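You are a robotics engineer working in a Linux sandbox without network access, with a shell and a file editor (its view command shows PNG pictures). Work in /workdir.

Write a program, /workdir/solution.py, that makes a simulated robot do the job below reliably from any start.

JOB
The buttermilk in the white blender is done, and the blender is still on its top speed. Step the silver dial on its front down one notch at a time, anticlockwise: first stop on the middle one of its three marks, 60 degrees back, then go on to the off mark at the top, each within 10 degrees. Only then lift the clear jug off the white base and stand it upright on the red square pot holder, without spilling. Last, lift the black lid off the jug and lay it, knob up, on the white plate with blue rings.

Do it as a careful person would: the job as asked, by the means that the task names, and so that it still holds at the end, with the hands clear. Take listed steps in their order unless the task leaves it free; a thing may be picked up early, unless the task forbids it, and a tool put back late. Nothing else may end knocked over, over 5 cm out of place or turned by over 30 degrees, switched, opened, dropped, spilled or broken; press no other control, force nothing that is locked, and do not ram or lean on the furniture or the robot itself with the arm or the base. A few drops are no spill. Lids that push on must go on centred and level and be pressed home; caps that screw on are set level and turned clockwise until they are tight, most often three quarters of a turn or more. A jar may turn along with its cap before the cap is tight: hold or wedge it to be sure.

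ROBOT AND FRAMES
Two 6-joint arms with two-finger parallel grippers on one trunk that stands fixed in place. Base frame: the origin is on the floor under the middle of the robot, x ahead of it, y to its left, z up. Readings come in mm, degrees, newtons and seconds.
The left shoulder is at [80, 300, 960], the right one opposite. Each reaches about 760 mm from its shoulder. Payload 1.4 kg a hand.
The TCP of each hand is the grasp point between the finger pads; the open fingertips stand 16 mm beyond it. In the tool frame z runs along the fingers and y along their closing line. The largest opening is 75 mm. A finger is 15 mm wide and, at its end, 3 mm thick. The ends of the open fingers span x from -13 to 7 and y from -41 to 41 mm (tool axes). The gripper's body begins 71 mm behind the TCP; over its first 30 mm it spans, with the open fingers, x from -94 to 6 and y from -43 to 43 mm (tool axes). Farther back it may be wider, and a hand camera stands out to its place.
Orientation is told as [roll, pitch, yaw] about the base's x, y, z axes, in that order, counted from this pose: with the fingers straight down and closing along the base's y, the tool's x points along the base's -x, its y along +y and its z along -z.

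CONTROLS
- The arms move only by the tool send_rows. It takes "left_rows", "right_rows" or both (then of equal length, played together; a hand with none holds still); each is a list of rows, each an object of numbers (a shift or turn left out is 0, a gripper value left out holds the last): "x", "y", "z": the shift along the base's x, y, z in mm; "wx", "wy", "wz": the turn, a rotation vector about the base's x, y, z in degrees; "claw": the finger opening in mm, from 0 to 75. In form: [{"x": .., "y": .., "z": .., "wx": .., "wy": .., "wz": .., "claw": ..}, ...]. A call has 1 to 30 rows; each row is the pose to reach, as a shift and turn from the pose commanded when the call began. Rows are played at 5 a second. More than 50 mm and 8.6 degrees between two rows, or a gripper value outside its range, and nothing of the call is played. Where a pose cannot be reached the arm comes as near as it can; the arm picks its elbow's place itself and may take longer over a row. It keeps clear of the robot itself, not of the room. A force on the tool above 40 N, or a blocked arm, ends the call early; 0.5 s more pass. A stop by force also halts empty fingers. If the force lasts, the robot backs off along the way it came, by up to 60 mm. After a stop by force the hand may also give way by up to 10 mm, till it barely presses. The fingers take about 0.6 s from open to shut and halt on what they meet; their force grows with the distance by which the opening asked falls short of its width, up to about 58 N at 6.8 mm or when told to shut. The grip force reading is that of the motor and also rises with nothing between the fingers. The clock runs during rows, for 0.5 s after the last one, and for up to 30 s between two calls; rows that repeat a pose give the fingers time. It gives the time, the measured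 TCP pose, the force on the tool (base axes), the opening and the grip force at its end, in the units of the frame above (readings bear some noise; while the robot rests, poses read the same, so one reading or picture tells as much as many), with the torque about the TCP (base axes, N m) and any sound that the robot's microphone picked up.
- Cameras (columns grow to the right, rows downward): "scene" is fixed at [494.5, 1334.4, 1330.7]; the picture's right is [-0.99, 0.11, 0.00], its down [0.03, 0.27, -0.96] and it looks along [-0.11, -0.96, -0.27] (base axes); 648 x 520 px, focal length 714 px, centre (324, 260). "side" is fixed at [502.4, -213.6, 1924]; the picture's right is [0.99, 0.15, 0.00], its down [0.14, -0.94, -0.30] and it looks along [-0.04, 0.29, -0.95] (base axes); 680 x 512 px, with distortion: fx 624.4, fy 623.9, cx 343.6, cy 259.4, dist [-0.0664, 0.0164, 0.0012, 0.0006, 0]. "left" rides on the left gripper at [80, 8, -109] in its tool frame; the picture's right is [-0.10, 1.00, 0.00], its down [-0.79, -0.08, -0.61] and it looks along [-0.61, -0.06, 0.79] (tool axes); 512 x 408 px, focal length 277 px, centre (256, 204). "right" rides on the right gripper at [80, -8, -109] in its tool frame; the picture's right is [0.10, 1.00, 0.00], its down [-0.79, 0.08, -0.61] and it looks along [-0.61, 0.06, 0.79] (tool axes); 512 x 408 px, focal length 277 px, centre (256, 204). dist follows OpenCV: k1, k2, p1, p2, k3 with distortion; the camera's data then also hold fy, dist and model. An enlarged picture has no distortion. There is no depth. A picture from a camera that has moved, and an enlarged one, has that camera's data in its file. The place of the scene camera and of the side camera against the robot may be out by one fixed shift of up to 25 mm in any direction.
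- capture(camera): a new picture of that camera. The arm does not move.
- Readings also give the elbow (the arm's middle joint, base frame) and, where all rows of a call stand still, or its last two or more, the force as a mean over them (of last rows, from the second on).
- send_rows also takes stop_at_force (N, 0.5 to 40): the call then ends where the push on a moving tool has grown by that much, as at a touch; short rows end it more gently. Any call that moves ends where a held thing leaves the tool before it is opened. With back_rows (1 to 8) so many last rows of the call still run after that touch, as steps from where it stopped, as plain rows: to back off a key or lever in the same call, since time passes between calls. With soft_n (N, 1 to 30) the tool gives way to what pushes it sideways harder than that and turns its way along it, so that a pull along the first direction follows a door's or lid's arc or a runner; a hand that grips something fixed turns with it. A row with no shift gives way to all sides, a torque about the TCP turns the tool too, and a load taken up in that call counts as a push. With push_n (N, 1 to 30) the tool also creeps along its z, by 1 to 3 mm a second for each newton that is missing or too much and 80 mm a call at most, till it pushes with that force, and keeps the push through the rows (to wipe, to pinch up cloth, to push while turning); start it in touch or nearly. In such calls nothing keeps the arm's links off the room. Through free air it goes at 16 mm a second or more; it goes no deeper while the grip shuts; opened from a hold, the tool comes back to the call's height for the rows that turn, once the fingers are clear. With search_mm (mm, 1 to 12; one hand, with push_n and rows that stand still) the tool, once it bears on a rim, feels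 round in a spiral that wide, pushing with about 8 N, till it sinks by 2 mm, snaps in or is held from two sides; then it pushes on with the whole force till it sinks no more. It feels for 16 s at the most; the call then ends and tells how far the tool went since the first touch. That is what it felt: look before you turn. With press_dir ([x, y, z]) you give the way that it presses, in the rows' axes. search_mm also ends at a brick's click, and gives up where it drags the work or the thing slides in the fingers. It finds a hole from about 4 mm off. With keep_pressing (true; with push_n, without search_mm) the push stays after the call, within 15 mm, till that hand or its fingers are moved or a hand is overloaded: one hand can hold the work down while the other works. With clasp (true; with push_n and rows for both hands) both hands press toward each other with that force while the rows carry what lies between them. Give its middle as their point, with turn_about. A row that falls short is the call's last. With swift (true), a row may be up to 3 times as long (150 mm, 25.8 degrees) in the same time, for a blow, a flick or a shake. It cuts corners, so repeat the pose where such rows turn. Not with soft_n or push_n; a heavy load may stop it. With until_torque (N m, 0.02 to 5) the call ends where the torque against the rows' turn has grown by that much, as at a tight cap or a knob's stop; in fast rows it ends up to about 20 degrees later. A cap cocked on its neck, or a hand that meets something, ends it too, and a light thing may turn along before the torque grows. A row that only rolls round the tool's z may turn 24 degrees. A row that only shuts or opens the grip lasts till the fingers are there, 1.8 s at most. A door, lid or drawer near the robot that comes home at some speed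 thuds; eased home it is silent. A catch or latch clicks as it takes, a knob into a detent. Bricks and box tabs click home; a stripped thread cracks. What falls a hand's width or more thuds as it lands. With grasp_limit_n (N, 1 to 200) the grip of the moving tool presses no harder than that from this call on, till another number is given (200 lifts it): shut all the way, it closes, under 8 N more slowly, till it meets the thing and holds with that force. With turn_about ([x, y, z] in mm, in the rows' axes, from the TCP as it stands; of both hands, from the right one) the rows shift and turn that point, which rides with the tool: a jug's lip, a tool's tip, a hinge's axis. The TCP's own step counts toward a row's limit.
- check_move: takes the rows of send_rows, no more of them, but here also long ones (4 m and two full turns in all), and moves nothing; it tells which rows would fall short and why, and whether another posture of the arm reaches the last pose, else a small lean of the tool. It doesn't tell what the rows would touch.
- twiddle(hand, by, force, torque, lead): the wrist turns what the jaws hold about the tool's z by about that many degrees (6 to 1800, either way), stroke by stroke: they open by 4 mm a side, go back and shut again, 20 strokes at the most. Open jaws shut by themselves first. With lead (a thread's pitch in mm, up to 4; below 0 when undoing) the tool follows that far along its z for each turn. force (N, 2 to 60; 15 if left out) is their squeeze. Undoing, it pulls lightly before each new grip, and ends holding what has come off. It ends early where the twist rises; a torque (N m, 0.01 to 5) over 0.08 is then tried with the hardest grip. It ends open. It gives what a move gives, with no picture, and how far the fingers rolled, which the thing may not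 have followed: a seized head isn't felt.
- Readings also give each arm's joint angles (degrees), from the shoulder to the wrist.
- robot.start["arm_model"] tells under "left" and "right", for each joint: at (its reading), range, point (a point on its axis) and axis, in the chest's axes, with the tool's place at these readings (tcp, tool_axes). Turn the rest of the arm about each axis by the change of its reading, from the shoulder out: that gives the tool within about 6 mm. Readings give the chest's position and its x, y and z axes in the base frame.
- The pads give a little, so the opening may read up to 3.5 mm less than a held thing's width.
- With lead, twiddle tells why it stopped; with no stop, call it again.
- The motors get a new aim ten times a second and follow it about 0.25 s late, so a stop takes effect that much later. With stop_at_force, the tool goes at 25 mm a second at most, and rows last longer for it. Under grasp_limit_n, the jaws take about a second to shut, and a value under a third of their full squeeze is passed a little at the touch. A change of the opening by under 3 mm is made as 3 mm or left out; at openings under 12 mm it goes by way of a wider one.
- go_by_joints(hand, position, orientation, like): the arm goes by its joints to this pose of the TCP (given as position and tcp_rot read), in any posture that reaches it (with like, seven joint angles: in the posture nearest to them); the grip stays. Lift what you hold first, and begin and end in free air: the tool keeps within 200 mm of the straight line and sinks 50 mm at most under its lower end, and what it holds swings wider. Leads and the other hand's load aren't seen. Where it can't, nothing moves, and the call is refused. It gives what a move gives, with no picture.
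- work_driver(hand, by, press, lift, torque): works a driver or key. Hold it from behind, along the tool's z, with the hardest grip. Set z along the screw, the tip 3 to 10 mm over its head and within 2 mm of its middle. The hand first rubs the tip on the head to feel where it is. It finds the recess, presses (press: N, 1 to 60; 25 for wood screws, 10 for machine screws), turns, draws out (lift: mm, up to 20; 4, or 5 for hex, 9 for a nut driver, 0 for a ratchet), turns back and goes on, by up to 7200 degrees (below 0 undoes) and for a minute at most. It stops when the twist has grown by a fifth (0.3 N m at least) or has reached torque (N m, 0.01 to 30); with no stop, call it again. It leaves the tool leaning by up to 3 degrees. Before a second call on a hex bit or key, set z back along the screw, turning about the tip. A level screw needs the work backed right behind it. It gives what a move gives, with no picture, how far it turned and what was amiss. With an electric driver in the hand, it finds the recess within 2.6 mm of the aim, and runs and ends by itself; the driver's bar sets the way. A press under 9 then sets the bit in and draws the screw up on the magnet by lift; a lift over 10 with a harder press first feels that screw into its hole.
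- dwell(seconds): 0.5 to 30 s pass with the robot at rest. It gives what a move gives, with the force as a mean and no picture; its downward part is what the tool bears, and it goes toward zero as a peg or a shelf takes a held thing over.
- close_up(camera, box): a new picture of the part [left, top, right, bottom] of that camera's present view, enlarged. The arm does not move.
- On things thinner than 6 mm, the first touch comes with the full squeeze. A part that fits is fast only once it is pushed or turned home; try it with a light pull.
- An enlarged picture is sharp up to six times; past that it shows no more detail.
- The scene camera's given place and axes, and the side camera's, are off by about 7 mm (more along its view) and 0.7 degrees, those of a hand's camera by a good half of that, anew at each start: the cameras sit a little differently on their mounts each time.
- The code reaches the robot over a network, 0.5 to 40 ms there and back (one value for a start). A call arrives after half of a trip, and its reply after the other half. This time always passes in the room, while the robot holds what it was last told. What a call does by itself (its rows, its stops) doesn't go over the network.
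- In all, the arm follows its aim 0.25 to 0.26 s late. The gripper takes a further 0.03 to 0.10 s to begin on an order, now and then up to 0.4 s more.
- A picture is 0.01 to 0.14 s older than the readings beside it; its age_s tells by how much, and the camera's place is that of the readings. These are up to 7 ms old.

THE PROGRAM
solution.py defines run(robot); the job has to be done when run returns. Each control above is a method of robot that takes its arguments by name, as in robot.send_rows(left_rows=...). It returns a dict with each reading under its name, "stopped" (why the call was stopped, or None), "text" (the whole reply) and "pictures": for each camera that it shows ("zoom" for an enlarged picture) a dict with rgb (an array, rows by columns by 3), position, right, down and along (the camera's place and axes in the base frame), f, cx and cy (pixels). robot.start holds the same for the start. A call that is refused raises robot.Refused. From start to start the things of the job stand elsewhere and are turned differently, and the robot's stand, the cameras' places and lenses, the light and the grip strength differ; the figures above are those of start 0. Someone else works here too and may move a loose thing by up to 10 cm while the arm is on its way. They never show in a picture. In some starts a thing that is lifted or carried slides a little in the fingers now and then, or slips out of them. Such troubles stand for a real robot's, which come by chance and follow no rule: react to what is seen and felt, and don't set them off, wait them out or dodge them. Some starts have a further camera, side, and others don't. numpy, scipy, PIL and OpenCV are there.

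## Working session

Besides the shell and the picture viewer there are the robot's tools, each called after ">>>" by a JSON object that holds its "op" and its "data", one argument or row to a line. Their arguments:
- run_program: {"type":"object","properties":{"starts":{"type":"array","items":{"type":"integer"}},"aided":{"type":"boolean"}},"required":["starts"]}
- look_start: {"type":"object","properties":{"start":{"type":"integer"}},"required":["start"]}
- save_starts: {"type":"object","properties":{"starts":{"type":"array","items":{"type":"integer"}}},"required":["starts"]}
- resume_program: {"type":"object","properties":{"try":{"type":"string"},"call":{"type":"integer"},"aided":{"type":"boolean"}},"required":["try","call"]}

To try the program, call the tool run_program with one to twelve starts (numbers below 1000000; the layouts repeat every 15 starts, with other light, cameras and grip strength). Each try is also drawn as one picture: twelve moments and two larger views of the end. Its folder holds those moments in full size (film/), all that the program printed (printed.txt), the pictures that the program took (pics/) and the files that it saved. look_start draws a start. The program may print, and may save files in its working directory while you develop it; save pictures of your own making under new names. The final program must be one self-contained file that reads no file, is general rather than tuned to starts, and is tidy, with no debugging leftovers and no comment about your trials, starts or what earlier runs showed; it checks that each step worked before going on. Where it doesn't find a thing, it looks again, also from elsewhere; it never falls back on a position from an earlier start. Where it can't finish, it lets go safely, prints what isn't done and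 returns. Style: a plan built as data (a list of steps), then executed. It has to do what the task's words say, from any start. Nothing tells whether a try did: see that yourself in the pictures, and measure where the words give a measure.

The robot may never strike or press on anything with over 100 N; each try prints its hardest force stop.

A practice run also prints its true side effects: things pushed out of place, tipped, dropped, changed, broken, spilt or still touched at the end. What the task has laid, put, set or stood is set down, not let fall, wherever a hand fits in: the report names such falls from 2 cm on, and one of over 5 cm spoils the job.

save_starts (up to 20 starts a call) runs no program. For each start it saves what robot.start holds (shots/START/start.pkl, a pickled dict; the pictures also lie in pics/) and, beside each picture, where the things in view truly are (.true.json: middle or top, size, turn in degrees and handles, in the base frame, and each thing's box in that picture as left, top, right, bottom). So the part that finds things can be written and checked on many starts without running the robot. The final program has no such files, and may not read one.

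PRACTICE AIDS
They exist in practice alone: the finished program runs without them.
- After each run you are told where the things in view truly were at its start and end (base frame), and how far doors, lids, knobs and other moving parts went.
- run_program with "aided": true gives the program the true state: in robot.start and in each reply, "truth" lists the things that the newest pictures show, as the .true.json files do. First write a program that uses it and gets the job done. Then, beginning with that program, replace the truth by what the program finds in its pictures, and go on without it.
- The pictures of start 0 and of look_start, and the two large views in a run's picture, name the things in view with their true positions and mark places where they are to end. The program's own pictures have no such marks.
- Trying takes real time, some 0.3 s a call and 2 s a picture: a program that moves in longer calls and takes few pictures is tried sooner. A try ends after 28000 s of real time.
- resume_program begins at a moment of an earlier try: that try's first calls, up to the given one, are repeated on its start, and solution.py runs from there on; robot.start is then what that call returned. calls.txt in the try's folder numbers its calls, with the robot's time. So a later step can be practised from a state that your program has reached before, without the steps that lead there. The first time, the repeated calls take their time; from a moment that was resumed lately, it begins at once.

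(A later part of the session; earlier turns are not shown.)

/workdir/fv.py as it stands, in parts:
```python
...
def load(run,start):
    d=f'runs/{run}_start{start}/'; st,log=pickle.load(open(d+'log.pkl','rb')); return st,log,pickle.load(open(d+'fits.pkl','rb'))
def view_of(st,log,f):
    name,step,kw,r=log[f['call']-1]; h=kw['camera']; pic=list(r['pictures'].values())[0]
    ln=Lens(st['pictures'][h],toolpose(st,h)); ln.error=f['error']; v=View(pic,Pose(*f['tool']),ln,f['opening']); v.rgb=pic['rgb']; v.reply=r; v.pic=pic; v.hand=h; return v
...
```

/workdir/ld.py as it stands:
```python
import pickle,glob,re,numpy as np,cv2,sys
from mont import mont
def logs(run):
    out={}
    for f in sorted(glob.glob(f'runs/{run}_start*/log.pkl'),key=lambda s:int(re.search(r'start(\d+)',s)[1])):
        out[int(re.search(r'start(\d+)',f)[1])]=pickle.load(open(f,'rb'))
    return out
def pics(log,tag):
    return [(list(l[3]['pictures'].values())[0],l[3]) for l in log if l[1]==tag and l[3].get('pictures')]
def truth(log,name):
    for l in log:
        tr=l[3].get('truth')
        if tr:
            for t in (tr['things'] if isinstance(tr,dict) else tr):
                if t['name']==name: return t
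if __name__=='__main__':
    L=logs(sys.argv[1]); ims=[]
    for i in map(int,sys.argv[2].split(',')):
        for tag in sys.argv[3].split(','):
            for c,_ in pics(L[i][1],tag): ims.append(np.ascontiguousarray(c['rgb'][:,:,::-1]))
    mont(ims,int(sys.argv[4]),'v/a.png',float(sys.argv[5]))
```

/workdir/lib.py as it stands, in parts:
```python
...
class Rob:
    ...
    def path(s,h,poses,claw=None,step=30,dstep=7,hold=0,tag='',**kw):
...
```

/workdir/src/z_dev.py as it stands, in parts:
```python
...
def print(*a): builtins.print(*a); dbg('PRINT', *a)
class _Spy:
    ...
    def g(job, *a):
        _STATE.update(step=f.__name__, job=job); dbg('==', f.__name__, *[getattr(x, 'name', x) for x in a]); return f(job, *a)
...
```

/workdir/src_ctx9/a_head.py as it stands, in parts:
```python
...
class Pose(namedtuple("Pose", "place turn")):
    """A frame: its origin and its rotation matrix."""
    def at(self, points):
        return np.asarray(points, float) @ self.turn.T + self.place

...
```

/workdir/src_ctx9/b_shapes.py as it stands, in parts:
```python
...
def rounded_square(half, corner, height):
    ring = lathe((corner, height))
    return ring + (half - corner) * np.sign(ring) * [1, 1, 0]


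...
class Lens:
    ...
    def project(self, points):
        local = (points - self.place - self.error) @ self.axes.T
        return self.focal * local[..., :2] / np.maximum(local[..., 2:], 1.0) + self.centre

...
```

```bash
cd /workdir && cat src/d_arm.py src/z_dev.py build.sh fv.py res.py tr.sh; python3 fv.py 051 81 POT_HOLDER:0,POT_HOLDER:1 2 1
```

```text
# ---------------------------------------------------------------- arms

JOINT_STIFFNESS = np.array([80, 80, 80, 10, 10, 10.0])  # N m per radian
USEFUL_ELBOW = (20, 162)
HELD_UP = 35  # a lag behind the aim that friction alone does not explain
WIDE_OPEN = 75


class Chain:
    """An arm's six joints."""

    def __init__(self, model, chest):
        moving = np.linalg.norm(model["axis"], axis=1) > 0.5
        self.rest, self.limits, points, axes = (np.array(model[key], float)[moving]
                                                for key in ("at", "range", "point", "axis"))
        self.points, self.axes = chest.at(points), axes @ chest.turn.T
        turn = Rotation.from_matrix(chest.turn @ np.transpose(model["tool_axes"])).as_matrix()
        self.tool = Pose(chest.at(model["tcp"]), turn)

    def forward(self, angles):
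        """The tool's pose, with a point and the direction of each joint's axis."""
        link, points, axes = upright((0, 0, 0)), [], []
        for point, axis, change in zip(self.points, self.axes, angles - self.rest):
            points.append(link.at(point))
            axes.append(link.turn @ unit(axis))
            link = link.swung(points[-1], axes[-1] * change)
        return Pose(link.at(self.tool.place), link.turn @ self.tool.turn), np.array(points), np.array(axes)

    def solve(self, goal):
        """The angles that come nearest to the goal, and by how much they miss it."""
        angles = self.rest
        for _ in range(40):
            tool, points, axes = self.forward(angles)
            miss = np.r_[tool.gap_to(goal)] * [1, 1, 1, 3, 3, 3]
            if np.abs(miss).max() < 0.05:
                break
            slopes = np.c_[np.radians(np.cross(axes, tool.place - points)), 3 * axes]
            change = np.linalg.solve(slopes @ slopes.T + 0.05 * np.eye(6), slopes @ miss)
            angles = np.clip(angles + change * min(1, 20 / np.abs(change).max()), *self.limits.T)
        return angles, np.linalg.norm(miss)

    def margin(self, *goals):
        """The least room that any joint has left at these goals; below zero if out of reach."""
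        def room(angles, miss):
            return min(*(angles - self.limits[:, 0]), *(self.limits[:, 1] - angles),
                       angles[2] - USEFUL_ELBOW[0], USEFUL_ELBOW[1] - angles[2]) - miss
        return min(room(*self.solve(goal)) for goal in goals)

    def braced(self, goal, mass_centre, weight):
        """The pose to command so that the soft joints, under this load, sag to the goal."""
        angles, _ = self.solve(goal)
        tool, points, axes = self.forward(angles)
        torques = np.cross(axes, tool.at(mass_centre) - points) @ UP * weight / 1000
        return self.forward(angles + np.degrees(torques / JOINT_STIFFNESS))[0]


class Arm:
    """One arm with its gripper and camera. aim is the pose last commanded."""

    def __init__(self, robot, readings, side):
        self.robot, self.readings, self.side = robot, readings, side
        chest = Pose(np.array(readings["chest position"]), np.transpose(readings["chest axes"]))
        self.chain = Chain(readings["arm_model"][side], chest)
        self.shoulder = self.chain.points[1]
        self.aim = self.pose
        self.lens = Lens(readings["pictures"][side], self.pose)
        self.finger_pictures = [readings["pictures"][side]["rgb"]]

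    @property
    def pose(self):
        return Pose(np.array(self.readings[self.side + "_position"], float),
                    tool_turn(*self.readings[self.side + "_tcp_rot"]))

    @property
    def opening(self):
        return self.readings[self.side + "_grip_width"]

    @property
    def gripping(self):
        return self.readings[self.side + "_finger_force"] > 5

    def order(self, control, aim, **arguments):
        try:
            reply = control(**arguments)
        except self.robot.Refused as refusal:
            raise Trouble(f"the {self.side} arm refused: {refusal}") from refusal
        self.readings.update(reply)
        self.aim = self.pose if reply["stopped"] else aim
        if reply["stopped"]:
            raise Trouble(f"the {self.side} arm stopped: {reply['stopped']}")

    def play(self, aims, claw=None, **options):
        grip = {} if claw is None else {"claw": float(claw)}
        for first in range(0, len(aims), 30):
            part = aims[first:first + 30]
            rows = [dict(zip(("x", "y", "z", "wx", "wy", "wz"), np.r_[self.aim.gap_to(aim)].tolist()), **grip)
                    for aim in part]
            self.order(self.robot.send_rows, part[-1], **{self.side + "_rows": rows}, **options)

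    def move(self, goal, claw=None, pace=35):
        self.play(self.aim.path_to(goal, pace, 7), claw)

    def reach(self, goal, stride=30):
        """Go to the goal in strides, each making up for what the soft joints have fallen short by."""
        for waypoint in self.pose.path_to(goal, stride, 15) + [goal] * 3:
            shift, spin = self.pose.gap_to(waypoint)
            if np.linalg.norm(shift) > 1.5 or np.linalg.norm(spin) > 0.8:
                self.move(self.aim.moved(shift, spin), pace=15)
            require(np.linalg.norm(self.aim.place - self.pose.place) < HELD_UP, f"the {self.side} hand is held up")

    def leap(self, aim):
        """Go by the joints, which unlike rows bears any lag behind the aim."""
        self.order(self.robot.go_by_joints, aim, hand=self.side, position=aim.place.tolist(),
                   orientation=tool_angles(aim.turn).tolist(), like=self.readings[self.side + "_joint angles"])

    def wait(self, seconds):
        self.order(self.robot.dwell, self.aim, seconds=seconds)

    def shut(self, force):
        self.play([self.aim] * 2, 0, grasp_limit_n=force)
        return self.opening

    def grip(self, force, width, name):
        require(abs(self.shut(force) - width) < 5, f"the fingers missed the {name}")

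    def release(self, claw):
        self.play([self.aim] * 3, claw)

    def back_off(self, distance):
        self.move(self.aim.moved(-distance * self.aim.turn[:, 2]), pace=15)

    def facing(self, eye, point):
        """The tool's pose that puts its camera at eye, with the point in the part clear of the fingers."""
        sight = np.subtract(point, eye)
        pitch = np.degrees(np.arcsin(unit(sight)[2])) + 75
        turn = tool_turn(0, -pitch, heading(sight))
        return Pose(np.array(eye) - turn @ self.lens.place, turn)

    def look(self):
        picture = self.robot.capture(camera=self.side)["pictures"][self.side]
        if self.opening > WIDE_OPEN - 0.5 and len(self.finger_pictures) < 4:
            self.calibrate(picture)
        return View(picture, self.pose, self.lens, self.opening)

    def calibrate(self, picture):
        """Find the camera's true place from the fingertips, the one thing dark in all pictures."""
        self.finger_pictures.append(picture["rgb"])
        self.lens.error = np.zeros(3)
        view = View({**picture, "rgb": np.max(self.finger_pictures, 0)}, self.pose, self.lens, None)
        fit = locate(view, fingertips(WIDE_OPEN), [self.pose], (10, 10, 10), (0, 0, 0), 2)
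        if fit.support > 0.5:
            self.lens.error = -self.pose.own(fit.pose.place)

    def zoom(self, points, margin):
        """An enlarged view of these points and so many mm round them."""
        local = self.pose.own(np.vstack(points))
        pixels = self.lens.project(local)
        border = margin * self.lens.focal / np.linalg.norm(local - self.lens.place, axis=1, keepdims=True)
        low, high = (pixels - border).min(0), (pixels + border).max(0)
        half = self.lens.size / 2 * np.clip(((high - low) / self.lens.size).max(), 1 / 6, 0.99)
        middle = np.clip((low + high) / 2, half, self.lens.size - half)
        reply = self.robot.close_up(camera=self.side, box=np.r_[middle - half, middle + half].astype(int).tolist())
        return View(reply["pictures"]["zoom"], self.pose, self.lens, self.opening)
# ---------------------------------------------------------------- dev only
import pickle, traceback, time, builtins, os
np.set_printoptions(suppress=True, precision=1, linewidth=220)
_LOG, _FITS, _STATE = [], [], {}
def dbg(*a): open('dbg.txt', 'a').write(' '.join(map(str, a)) + '\n')
def print(*a): builtins.print(*a); dbg('PRINT', *a)
class _Spy:
    def __init__(s, r): s.r = r; s.start = r.start; s.Refused = r.Refused; s.last = dict(r.start)
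    def __getattr__(s, name):
        def call(**kw):
            r = getattr(s.r, name)(**kw); s.last.update(r); _LOG.append((name, _STATE.get('step', ''), kw, dict(r)))
            h = kw.get('hand') or kw.get('camera') or ('left' if 'left_rows' in kw else 'right' if 'right_rows' in kw else None)
            L = s.last; line = f"[{len(_LOG)}] t={L['clock']} {name} {h or ''}"
            if h in ('left', 'right') and 'camera' not in kw:
                line += f" p={L[h+'_position']} r={L[h+'_tcp_rot']} F={L[h+'_wrist_force']} w={L[h+'_grip_width']} g={L[h+'_finger_force']} q={np.array(L[h+'_joint angles'])[[0,1,3,4,5,6]]}"
                c = _STATE['job'].carry if 'job' in _STATE else None
                if c is not None and c.arm.side == h: line += f" foot={Pose(np.array(L[h+'_position']), tool_turn(*L[h+'_tcp_rot'])).at(c.foot)}"
            line += ' '.join([''] + [l for l in r['text'].split('\n') if 'heard' in l.lower()]) + (f" STOPPED {r['stopped']}" if r['stopped'] else '')
            if _STATE.get('reach'): line += f" to_go {_STATE['reach'][1].place - L[h+'_position']}"
            dbg(line)
            tr = r.get('truth')
            if tr and 'camera' in kw:
                for t in (tr['things'] if isinstance(tr, dict) else tr):
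                    if t['name'] in ('blender jug', 'blender lid', 'pot holder', 'dinner plate', 'mixer grinder speed dial'):
                        dbg('      TRUE', t['name'], t['centre'], 'tilt', t.get('tilt'), 'yaw', t.get('yaw'), 'z', t.get('foot_top_z'), t.get('now', ''), t.get('handles', ''))
            return r
        return call
_NAMES = {id(v): k for k, v in list(globals().items()) if isinstance(v, list) and v and isinstance(v[0], Part)}
_locate, _view_init, _dial_angle = locate, View.__init__, dial_angle
def _vi(self, picture, tool, lens, opening):
    _view_init(self, picture, tool, lens, opening); self.rgb = picture['rgb']; self.call = len(_LOG); self.opening = opening
View.__init__ = _vi
def locate(view, shape, guesses, spread, sway, step=5.0):
    t = time.time(); s = _locate(view, shape, guesses, spread, sway, step); name = _NAMES.get(id(shape), 'TIPS')
    if s.pose is not None:
        d = s.pose.place - guesses[0].place if len(guesses) == 1 else ''
        dbg(f"    fit {name} {s.support:.2f} at {s.pose.place} moved {d} rot {rotation_vector(s.pose.turn) if name != 'TIPS' else -guesses[0].own(s.pose.place)} {time.time()-t:.1f}s")
        _FITS.append(dict(call=view.call, name=name, pose=tuple(s.pose), support=s.support, guesses=[tuple(g) for g in guesses], spread=spread, sway=sway, step=step, error=view.lens.error.copy(), tool=tuple(view.tool), opening=view.opening, stage=_STATE.get('step')))
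    return s
def dial_angle(view, blender):
    a = _dial_angle(view, blender); dbg('    dial', np.array(a)); return a
def _traced(f):
    def g(job, *a):
        _STATE.update(step=f.__name__, job=job); dbg('==', f.__name__, *[getattr(x, 'name', x) for x in a]); return f(job, *a)
    return g
PLAN = [(goal, [(_traced(s[0]), *s[1:]) for s in steps]) for goal, steps in PLAN]
RECOVERY = [(_traced(s[0]), *s[1:]) for s in RECOVERY]
_reach = Arm.reach
def reach(a, goal, stride=30):
    _STATE['reach'] = (a, goal); _reach(a, goal, stride); _STATE['reach'] = None
    dbg(f'    reached miss {a.pose.place - goal.place} lag {a.aim.place - a.pose.place}')
Arm.reach = reach
_bear, _rehang = Carry.bear, JugCarry.rehang
def bear(c, aim, *a):
    _bear(c, aim, *a); dbg(f"      aim {aim.place} lag {c.place - aim.place} rake {getattr(c, 'rake', '')}")
Carry.bear = bear
def rehang(c, pose):
    _rehang(c, pose); dbg(f"    REHANG lean {c.lean} |{np.linalg.norm(c.lean):.0f}| place {c.place} tcp in jug {c.hang.own(np.zeros(3))} pivot {c.arm.pose.turn @ (c.foot - c.stance.place)}")
JugCarry.rehang = rehang
_run = run
def run(robot):
    spy = _Spy(robot)
    try: _run(spy)
    except Exception: print(traceback.format_exc())
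    pickle.dump((dict(robot.start), _LOG), open('log.pkl', 'wb')); pickle.dump(_FITS, open('fits.pkl', 'wb'))
def replay(path, n):
    """Feed the first n logged replies, then go live (for resume_program)."""
    global run
    inner = run
    def run(robot):
        st, log = pickle.load(open(path + '/log.pkl', 'rb')); k = [0]
        class R:
            start = st; Refused = robot.Refused
            def __getattr__(s, name):
                def call(**kw):
                    if k[0] < n:
                        e = log[k[0]]; k[0] += 1; assert e[0] == name, (k[0], e[0], name); return e[3]
                    return getattr(robot, name)(**kw)
                return call
        inner(R())
_best = Job.best_swing
def best_swing(job):
    s = _best(job); dbg('    SWING', s); return s
Job.best_swing = best_swing
#!/bin/bash
# ./build.sh [dev]
cd /workdir
python3 - "$1" <<'P'
import glob,sys
files=sorted(glob.glob('src/[a-y]*.py'))+(['src/z_dev.py'] if sys.argv[1]=='dev' else [])
open('solution.py','w').write('\n\n\n'.join(open(f).read().strip('\n') for f in files)+'\n')
P
python3 -c "import solution" && wc -l solution.py
"""python3 fv.py RUN START calls|names cols scale : overlay of logged fits -> v/a.png"""
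from dv import *
def load(run,start):
    d=f'runs/{run}_start{start}/'; st,log=pickle.load(open(d+'log.pkl','rb')); return st,log,pickle.load(open(d+'fits.pkl','rb'))
def view_of(st,log,f):
    name,step,kw,r=log[f['call']-1]; h=kw['camera']; pic=list(r['pictures'].values())[0]
    ln=Lens(st['pictures'][h],toolpose(st,h)); ln.error=f['error']; v=View(pic,Pose(*f['tool']),ln,f['opening']); v.rgb=pic['rgb']; v.reply=r; v.pic=pic; v.hand=h; return v
def true_of(v,name):
    tr=v.reply.get('truth')
    for t in (tr['things'] if isinstance(tr,dict) else tr or []):
        if t['name']==name: return t
def overlay(st,log,fits,call,s=1.25,label=''):
    fs=[f for f in fits if f['call']==call and f['name']!='TIPS']; v=view_of(st,log,fs[0])
    im=draw(v,[(globals()[f['name']],Pose(*f['pose'])) for f in fs],s)
    cv2.putText(im,f"{label} {call} "+' '.join(f"{f['name']} {f['support']:.2f}" for f in fs),(4,16),0,.5,(0,255,0),1); return im
if __name__=='__main__':
    ims=[]
    for start in sys.argv[2].split(','):
        st,log,fits=load(sys.argv[1],start); calls=[]
        for k in sys.argv[3].split(','):
            if k.isdigit(): calls.append(int(k))
            else:
                n,_,i=k.partition(':'); c=sorted({f['call'] for f in fits if f['name']==n}); calls+=c if not i else ([c[int(i)]] if -len(c)<=int(i)<len(c) else [])
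        ims+=[overlay(st,log,fits,c,float(sys.argv[5]),start) for c in calls]
    mont(ims,int(sys.argv[4]),'v/a.png',1)
"""python3 res.py RUN: short digest per start"""
import sys,glob,re,os
for d in sorted(glob.glob(f'runs/{sys.argv[1]}_start*'),key=lambda d:int(d.split('start')[1])):
    L=open(d+'/dbg.txt').read().split('\n'); out=[d.split('start')[1]]; step=''; lifts=0; tilts=[]; first=None; ws=[]
    for l in L:
        if l.startswith('== '): step=l[3:]; lifts+=step.startswith('lift')
        if 'TRUE blender jug' in l:
            m=re.search(r'tilt (\d+) yaw (\S+)',l)
            if step.startswith(('lift','set_down')) and lifts==1:
                tilts.append(int(m[1]))
                if first is None: first=m[2]
        m=re.search(r'^\[(\d+)\].* w=(\S+) g=(\S+).*foot',l)
        if m and step.startswith(('lift','set_down')):
            w=float(m[2])
            if not(13.8<w<18.5 or 48<w<52.5): ws.append((int(m[1]),w))
    low=[(re.search(r'fit (\w+) (\S+)',l).groups()) for l in L if l.startswith('    fit') and float(l.split()[2])<.72]
    print(*out,'yaw at grip',first,'tilts',''.join(f'{t:x}' if t<16 else '!' for t in tilts),'widths',ws,'low',low,[l[6:] for l in L if l.startswith('PRINT')])
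#!/bin/bash
# ./tr.sh RUN START step [n] : trace of a step
awk -v s="== $3" -v n=${4:-1} 'index($0,s)==1{c++} c==n' runs/$1_start$2/dbg.txt | awk '/^== rest/{exit} 1' | grep -E "^\[|^==|TRUE (pot|blender jug)|fit|aim|REHANG|PRINT" | sed -E 's/ r=\[[^]]*\]//; s/ p=\[[^]]*\]//; s/ F=\[[^]]*\]//; s/ z \[.*//; s/go_by_joints right/J/' | awk '/^      aim/{sub(/^ +/," ");printf "%s",$0;next}{printf "\n%s",$0}' | cut -c1-210
```

View /workdir/v/a.png

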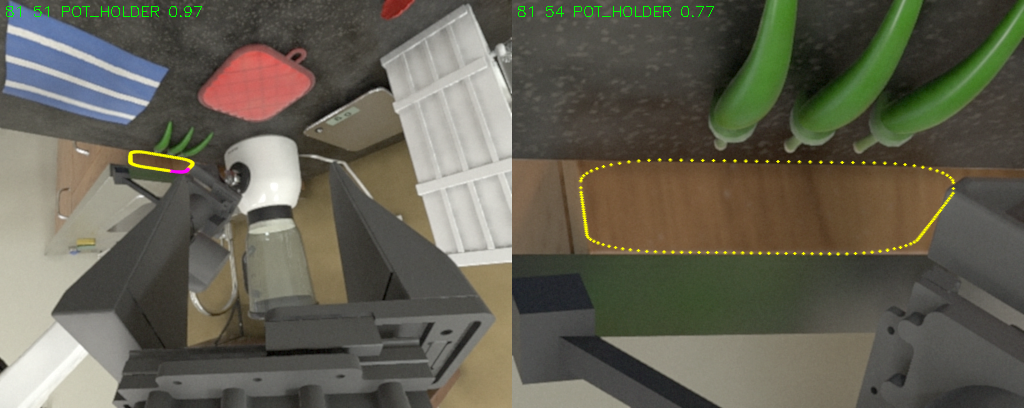

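```bash
cd /workdir && cat dv.py | head -60; ls runs | sed 's/_start.*//' | uniq -c | tr '\n' ' '; ls runs/051_start81; grep -n "fit POT" runs/051_start81/dbg.txt | head -20
```

```text
import glob
for _f in sorted(glob.glob('src/[a-e]*.py')): exec(open(_f).read())
from ld import *
def toolpose(r,h): return Pose(np.array(r[h+'_position'],float),tool_turn(*r[h+'_tcp_rot']))
def views(st,log,tag,lens=None,mask=True):
    out=[]; last=dict(st)
    for name,t,kw,r in log:
        if 'left_position' in r or 'right_position' in r: last.update(r)
        if t==tag and r.get('pictures'):
            h=kw['camera']; pic=list(r['pictures'].values())[0]
            ln=lens[h] if lens else Lens(st['pictures'][h],toolpose(st,h))
            v=View(pic,toolpose(last,h),ln,last[h+'_grip_width'] if mask else None); v.rgb=pic['rgb']; v.reply=r; v.hand=h; v.pic=pic; out.append(v)
    return out
def draw(v,items,s=1.5,gamma=.75,mask=False):
    im=cv2.resize((255*(v.rgb[:,:,::-1]/255.)**gamma).astype(np.uint8),None,fx=s,fy=s,interpolation=cv2.INTER_CUBIC)
    for shape,pose in items:
        e=outline(v,shape,pose,4); P=pose.at(e.points); sh=v.shows(P)
        for p,k in zip(v.project(P),sh): cv2.circle(im,tuple(np.int32(np.clip(p,-999,3000)*s*16-8)),16,(0,255,255) if k else (255,0,255),-1,cv2.LINE_AA,4)
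    if mask:
        cs,_=cv2.findContours(v.hidden.astype(np.uint8),cv2.RETR_LIST,cv2.CHAIN_APPROX_SIMPLE); cv2.polylines(im,[np.int32(c*s) for c in cs],True,(0,255,0),1)
    return im
def lenses(st,log):
    out={}
    for h in ('left','right'):
        tool=toolpose(st,h); ln=Lens(st['pictures'][h],tool); pic=dict(st['pictures'][h]); ims=[pic['rgb']]; last=dict(st)
        for name,t,kw,r in log:
            if 'left_position' in r: last.update(r)
            if name=='capture' and kw['camera']==h and last[h+'_grip_width']>74.5 and len(ims)<5: ims.append(r['pictures'][h]['rgb'])
        pic['rgb']=np.max(ims,0); w=View(pic,tool,ln,None); sh=fingertips(75)
        b=locate(w,sh,[tool],(10,10,10),(0,0,0),2); ln.error=-tool.own(b.pose.place); out[h]=ln
    return out
      1 002       1 003       1 004       1 005       1 006       1 007       1 008       1 009       1 010       1 011       1 012       1 013      10 014       1 015       2 016       1 017       1 018       6 019       1 020       1 021       1 022      10 023       6 024      12 025       1 026       3 027       2 028       2 029       3 030       1 031      12 032       3 033       3 034       4 035       1 036      12 037       1 038       1 039       2 040       4 041       6 042       3 043       8 044       6 045       6 046       1 047       1 048       1 049       6 050       8 051 calls.txt
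dbg.txt
film
film.png
fits.pkl
log.pkl
pics
printed.txt
solution.py
80:    fit POT_HOLDER 0.97 at [ 531.4 -289.1  795.6] moved  rot [ 8.4 -3.4 18.4] 25.1s
84:    fit POT_HOLDER 0.77 at [ 520.2 -271.4  800.5] moved [-11.2  17.8   5. ] rot [ 9.  -2.5 18.9] 1.4s
159:    fit POT_HOLDER 0.73 at [ 511.  -271.7  800.3] moved [-9.2 -0.3 -0.2] rot [ 9.  -2.5 18.4] 0.6s
181:    fit POT_HOLDER 0.71 at [ 518.2 -268.2  801. ] moved [7.2 3.5 0.7] rot [ 9.  -2.5 18.3] 0.4s
198:    fit POT_HOLDER 0.71 at [ 518.3 -268.7  801. ] moved [ 0.1 -0.5 -0.1] rot [ 9.  -2.5 18.6] 0.5s
213:    fit POT_HOLDER 0.69 at [ 511.  -272.2  800.3] moved [-7.3 -3.5 -0.7] rot [ 9.  -2.4 18.1] 0.3s
241:    fit POT_HOLDER 0.95 at [497.7 104.9 814.2] moved  rot [-3.1  1.2  2.2] 7.4s
245:    fit POT_HOLDER 0.97 at [503.6  99.8 807.5] moved [ 5.9 -5.1 -6.7] rot [-3.   1.   2.5] 0.4s
282:    fit POT_HOLDER 0.97 at [503.6  99.5 807.5] moved [-0.  -0.3  0. ] rot [-3.   1.   2.5] 0.4s
306:    fit POT_HOLDER 0.95 at [503.5  99.7 807.5] moved [-0.1  0.1 -0. ] rot [-3.   1.   2.2] 0.4s
323:    fit POT_HOLDER 0.96 at [503.6  99.7 807.5] moved [ 0.1  0.  -0. ] rot [-3.   1.   2.2] 0.3s
354:    fit POT_HOLDER 0.96 at [510.5 106.1 807. ] moved [ 6.9  6.4 -0.5] rot [-3.   1.   2.8] 0.3s
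378:    fit POT_HOLDER 0.97 at [511.5 106.4 807. ] moved [ 1.   0.4 -0. ] rot [-3.   1.   2.9] 0.3s
392:    fit POT_HOLDER 0.96 at [511.8 107.4 807. ] moved [ 0.4  0.9 -0.1] rot [-3.   1.   2.9] 0.3s
```

```bash
cd /workdir && cat > m20.py <<'E'
from fv import *
import os
seen=set()
for d in sorted(glob.glob('runs/*_start*')):
    run,start=d[5:].split('_start')
    if not os.path.exists(d+'/fits.pkl') or int(run)<23 or start in seen: continue
    try: st,log,fits=load(run,start)
    except Exception as e: continue
    fs=[f for f in fits if f['name']=='POT_HOLDER']
    if not fs: continue
    seen.add(start)
    f=fs[0]; v=view_of(st,log,f); p=Pose(*f['pose'])
    m=np.zeros(v.rgb.shape[:2],np.uint8); cv2.fillConvexPoly(m,cv2.convexHull(v.project(p.at(rounded_square(55,25,7))).astype(np.int32)),1)
    m2=np.zeros(v.rgb.shape[:2],np.uint8); cv2.fillConvexPoly(m2,cv2.convexHull(v.project(p.at(rounded_square(71,33,7))).astype(np.int32)),1)
    m3=np.zeros(v.rgb.shape[:2],np.uint8); cv2.fillConvexPoly(m3,cv2.convexHull(v.project(p.at(rounded_square(65,30,7))).astype(np.int32)),1)
    c=np.median(v.rgb[m>0],0); e=np.median(v.rgb[(m2>0)&(m3==0)],0)
    def r1(c): return (c[0]-max(c[1:]))/(c.sum()+30)
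    def r2(c): return (c[0]-c[1]-abs(c[1]-c[2]))/(c.sum()+30)
    print(run,start,f"{f['support']:.2f}",c,f"{r1(c):.2f} {r2(c):.2f}",e,f"{r1(e):.2f} {r2(e):.2f}",'min later',f"{min(g['support'] for g in fs):.2f}", 'px',m.sum())
E
python3 m20.py
```

```text
023 22 0.99 [161.  70.  70.] 0.27 0.27 [95. 54. 54.] 0.18 0.18 min later 0.98 px 3231
023 24 0.96 [171.  73.  72.] 0.28 0.28 [102.  57.  57.] 0.18 0.18 min later 0.96 px 3751
023 25 0.97 [152.  66.  63.] 0.28 0.27 [90. 50. 48.] 0.18 0.17 min later 0.97 px 3453
023 26 0.99 [177.  74.  74.] 0.29 0.29 [108.  58.  59.] 0.19 0.19 min later 0.99 px 3863
023 27 0.94 [150.  65.  61.] 0.28 0.26 [84. 47. 45.] 0.18 0.17 min later 0.94 px 3056
023 28 0.98 [153.  60.  54.] 0.31 0.29 [91. 46. 42.] 0.22 0.20 min later 0.98 px 4314
023 29 1.00 [169.  71.  69.] 0.29 0.28 [109.  60.  59.] 0.19 0.19 min later 0.99 px 4973
023 30 0.96 [189.  75.  67.] 0.32 0.29 [112.  57.  52.] 0.22 0.20 min later 0.96 px 4048
023 31 0.97 [159.  65.  63.] 0.30 0.29 [97. 53. 52.] 0.19 0.19 min later 0.97 px 4089
023 33 0.94 [164.  69.  63.] 0.29 0.27 [89. 46. 43.] 0.21 0.19 min later 0.94 px 2877
024 35 0.99 [170.  73.  69.] 0.28 0.27 [100.  53.  52.] 0.20 0.20 min later 0.98 px 2993
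024 36 0.94 [168.  73.  71.] 0.28 0.27 [100.  56.  55.] 0.18 0.18 min later 0.94 px 3241
024 37 0.96 [163.  70.  66.] 0.28 0.27 [96. 54. 51.] 0.18 0.17 min later 0.96 px 3279
024 38 0.98 [149.  58.  54.] 0.31 0.30 [90. 48. 45.] 0.20 0.18 min later 0.98 px 4877
025 39 0.98 [184.  86.  84.] 0.26 0.25 [115.   69.   68.5] 0.16 0.16 min later 0.97 px 3613
025 40 0.95 [170.  73.  70.] 0.28 0.27 [100.  56.  55.] 0.18 0.18 min later 0.95 px 3553
025 41 0.99 [190.  84.  84.] 0.27 0.27 [120.  68.  69.] 0.18 0.18 min later 0.72 px 3862
025 42 0.95 [180.  76.  70.] 0.29 0.28 [103.  55.  51.] 0.20 0.18 min later 0.95 px 3149
025 43 0.98 [176.  73.  69.] 0.30 0.28 [105.  56.  54.] 0.20 0.19 min later 0.77 px 4362
025 44 0.96 [179.  64.  57.] 0.35 0.33 [104.  52.  47.] 0.22 0.20 min later 0.96 px 5398
025 45 0.97 [193.  80.  79.] 0.30 0.29 [116.  63.  63.] 0.19 0.19 min later 0.97 px 3901
025 46 0.99 [165.  72.  72.] 0.27 0.27 [109.  60.  61.] 0.18 0.18 min later 0.99 px 4195
025 47 0.95 [146.  66.  64.] 0.26 0.25 [77. 40. 39.] 0.20 0.19 min later 0.95 px 2406
025 48 0.94 [218.  97.  92.] 0.28 0.27 [122.  67.  64.] 0.19 0.18 min later 0.94 px 2778
025 49 0.97 [137.  63.  63.] 0.25 0.25 [81. 45. 46.] 0.17 0.17 min later 0.97 px 2276
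025 50 0.96 [135.  54.  49.] 0.30 0.28 [72. 37. 34.] 0.20 0.18 min later 0.96 px 3191
027 23 0.97 [178.  65.  60.] 0.34 0.32 [105.  53.  50.] 0.22 0.21 min later 0.71 px 5207
032 51 0.94 [190.  80.  75.] 0.29 0.28 [112.  61.  58.] 0.20 0.18 min later 0.94 px 3354
032 52 0.97 [156.  66.  61.] 0.29 0.27 [90. 50. 47.] 0.18 0.17 min later 0.97 px 3226
032 53 0.98 [185.  67.  61.] 0.34 0.33 [109.  55.  51.] 0.22 0.20 min later 0.96 px 5424
032 54 0.96 [157.  66.  63.] 0.29 0.28 [93. 51. 49.] 0.19 0.18 min later 0.96 px 4000
032 55 0.95 [173.  72.  67.] 0.30 0.28 [102.  54.  51.] 0.20 0.19 min later 0.95 px 3515
032 56 0.98 [185.  74.  68.] 0.31 0.29 [109.  58.  54.] 0.20 0.19 min later 0.98 px 4372
032 57 0.95 [158.  69.  66.] 0.28 0.27 [89. 50. 49.] 0.18 0.17 min later 0.95 px 3059
032 58 0.98 [154.  63.  62.] 0.29 0.29 [92. 49. 49.] 0.20 0.20 min later 0.98 px 4139
032 59 0.96 [186.  68.  59.] 0.34 0.32 [108.  54.  47.] 0.23 0.20 min later 0.96 px 5036
032 60 0.98 [206.  88.  84.] 0.29 0.28 [129.  71.  69.] 0.19 0.19 min later 0.98 px 3898
032 61 0.96 [153.  62.  60.] 0.30 0.29 [92. 49. 48.] 0.20 0.19 min later 0.96 px 4233
032 62 0.96 [184.  83.  77.] 0.27 0.25 [93. 49. 46.] 0.20 0.19 min later 0.96 px 2449
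037 63 0.91 [159.5  72.   71. ] 0.26 0.26 [91. 52. 51.] 0.17 0.17 min later 0.91 px 2766
037 64 0.95 [174.  77.  70.] 0.28 0.26 [92. 51. 47.] 0.19 0.17 min later 0.95 px 2257
037 65 0.97 [164.  68.  63.] 0.30 0.28 [95. 49. 46.] 0.21 0.20 min later 0.97 px 3230
037 66 0.96 [171.  75.  72.] 0.28 0.27 [104.  58.  57.] 0.18 0.18 min later 0.96 px 3227
037 67 0.97 [202.  88.  84.] 0.28 0.27 [121.  68.  66.] 0.19 0.18 min later 0.97 px 3371
037 68 0.98 [170.  69.  69.] 0.30 0.30 [104.  57.  57.] 0.19 0.19 min later 0.98 px 4607
037 69 0.96 [174.  76.  74.] 0.28 0.27 [105.  60.  60.] 0.18 0.18 min later 0.96 px 3902
037 70 0.95 [148.  61.  57.] 0.29 0.28 [86. 46. 45.] 0.19 0.19 min later 0.95 px 3731
037 71 0.98 [154.  64.  63.] 0.29 0.29 [93. 50. 51.] 0.19 0.19 min later 0.98 px 4077
037 72 0.94 [142.  59.  55.] 0.29 0.28 [80. 41. 39.] 0.21 0.19 min later 0.94 px 3125
037 73 0.97 [165.  68.  62.] 0.30 0.28 [99. 53. 49.] 0.20 0.18 min later 0.65 px 4230
037 74 0.99 [226.  90.  83.] 0.32 0.30 [140.  73.  68.] 0.22 0.20 min later 0.98 px 4754
051 75 0.97 [166.  66.  62.] 0.31 0.30 [95. 49. 47.] 0.21 0.20 min later 0.97 px 3984
051 76 0.97 [173.  71.  69.] 0.30 0.29 [104.  57.  56.] 0.19 0.19 min later 0.97 px 4086
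051 77 0.96 [174.  83.  80.] 0.25 0.24 [97. 52. 51.] 0.20 0.19 min later 0.91 px 2493
051 78 0.94 [173.  77.  70.] 0.27 0.25 [97.  54.  49.5] 0.19 0.17 min later 0.94 px 2831
051 79 0.96 [140.  64.  60.] 0.26 0.24 [76. 42. 40.] 0.18 0.17 min later 0.96 px 2067
051 80 0.98 [182.  77.  73.] 0.29 0.28 [106.  56.  54.] 0.20 0.20 min later 0.98 px 3140
051 81 0.97 [72. 49. 28.] 0.13 0.01 [68.  49.5 30. ] 0.10 -0.01 min later 0.69 px 508
051 82 0.98 [176.  78.  75.] 0.27 0.26 [106.  61.  60.] 0.18 0.17 min later 0.98 px 3314
```

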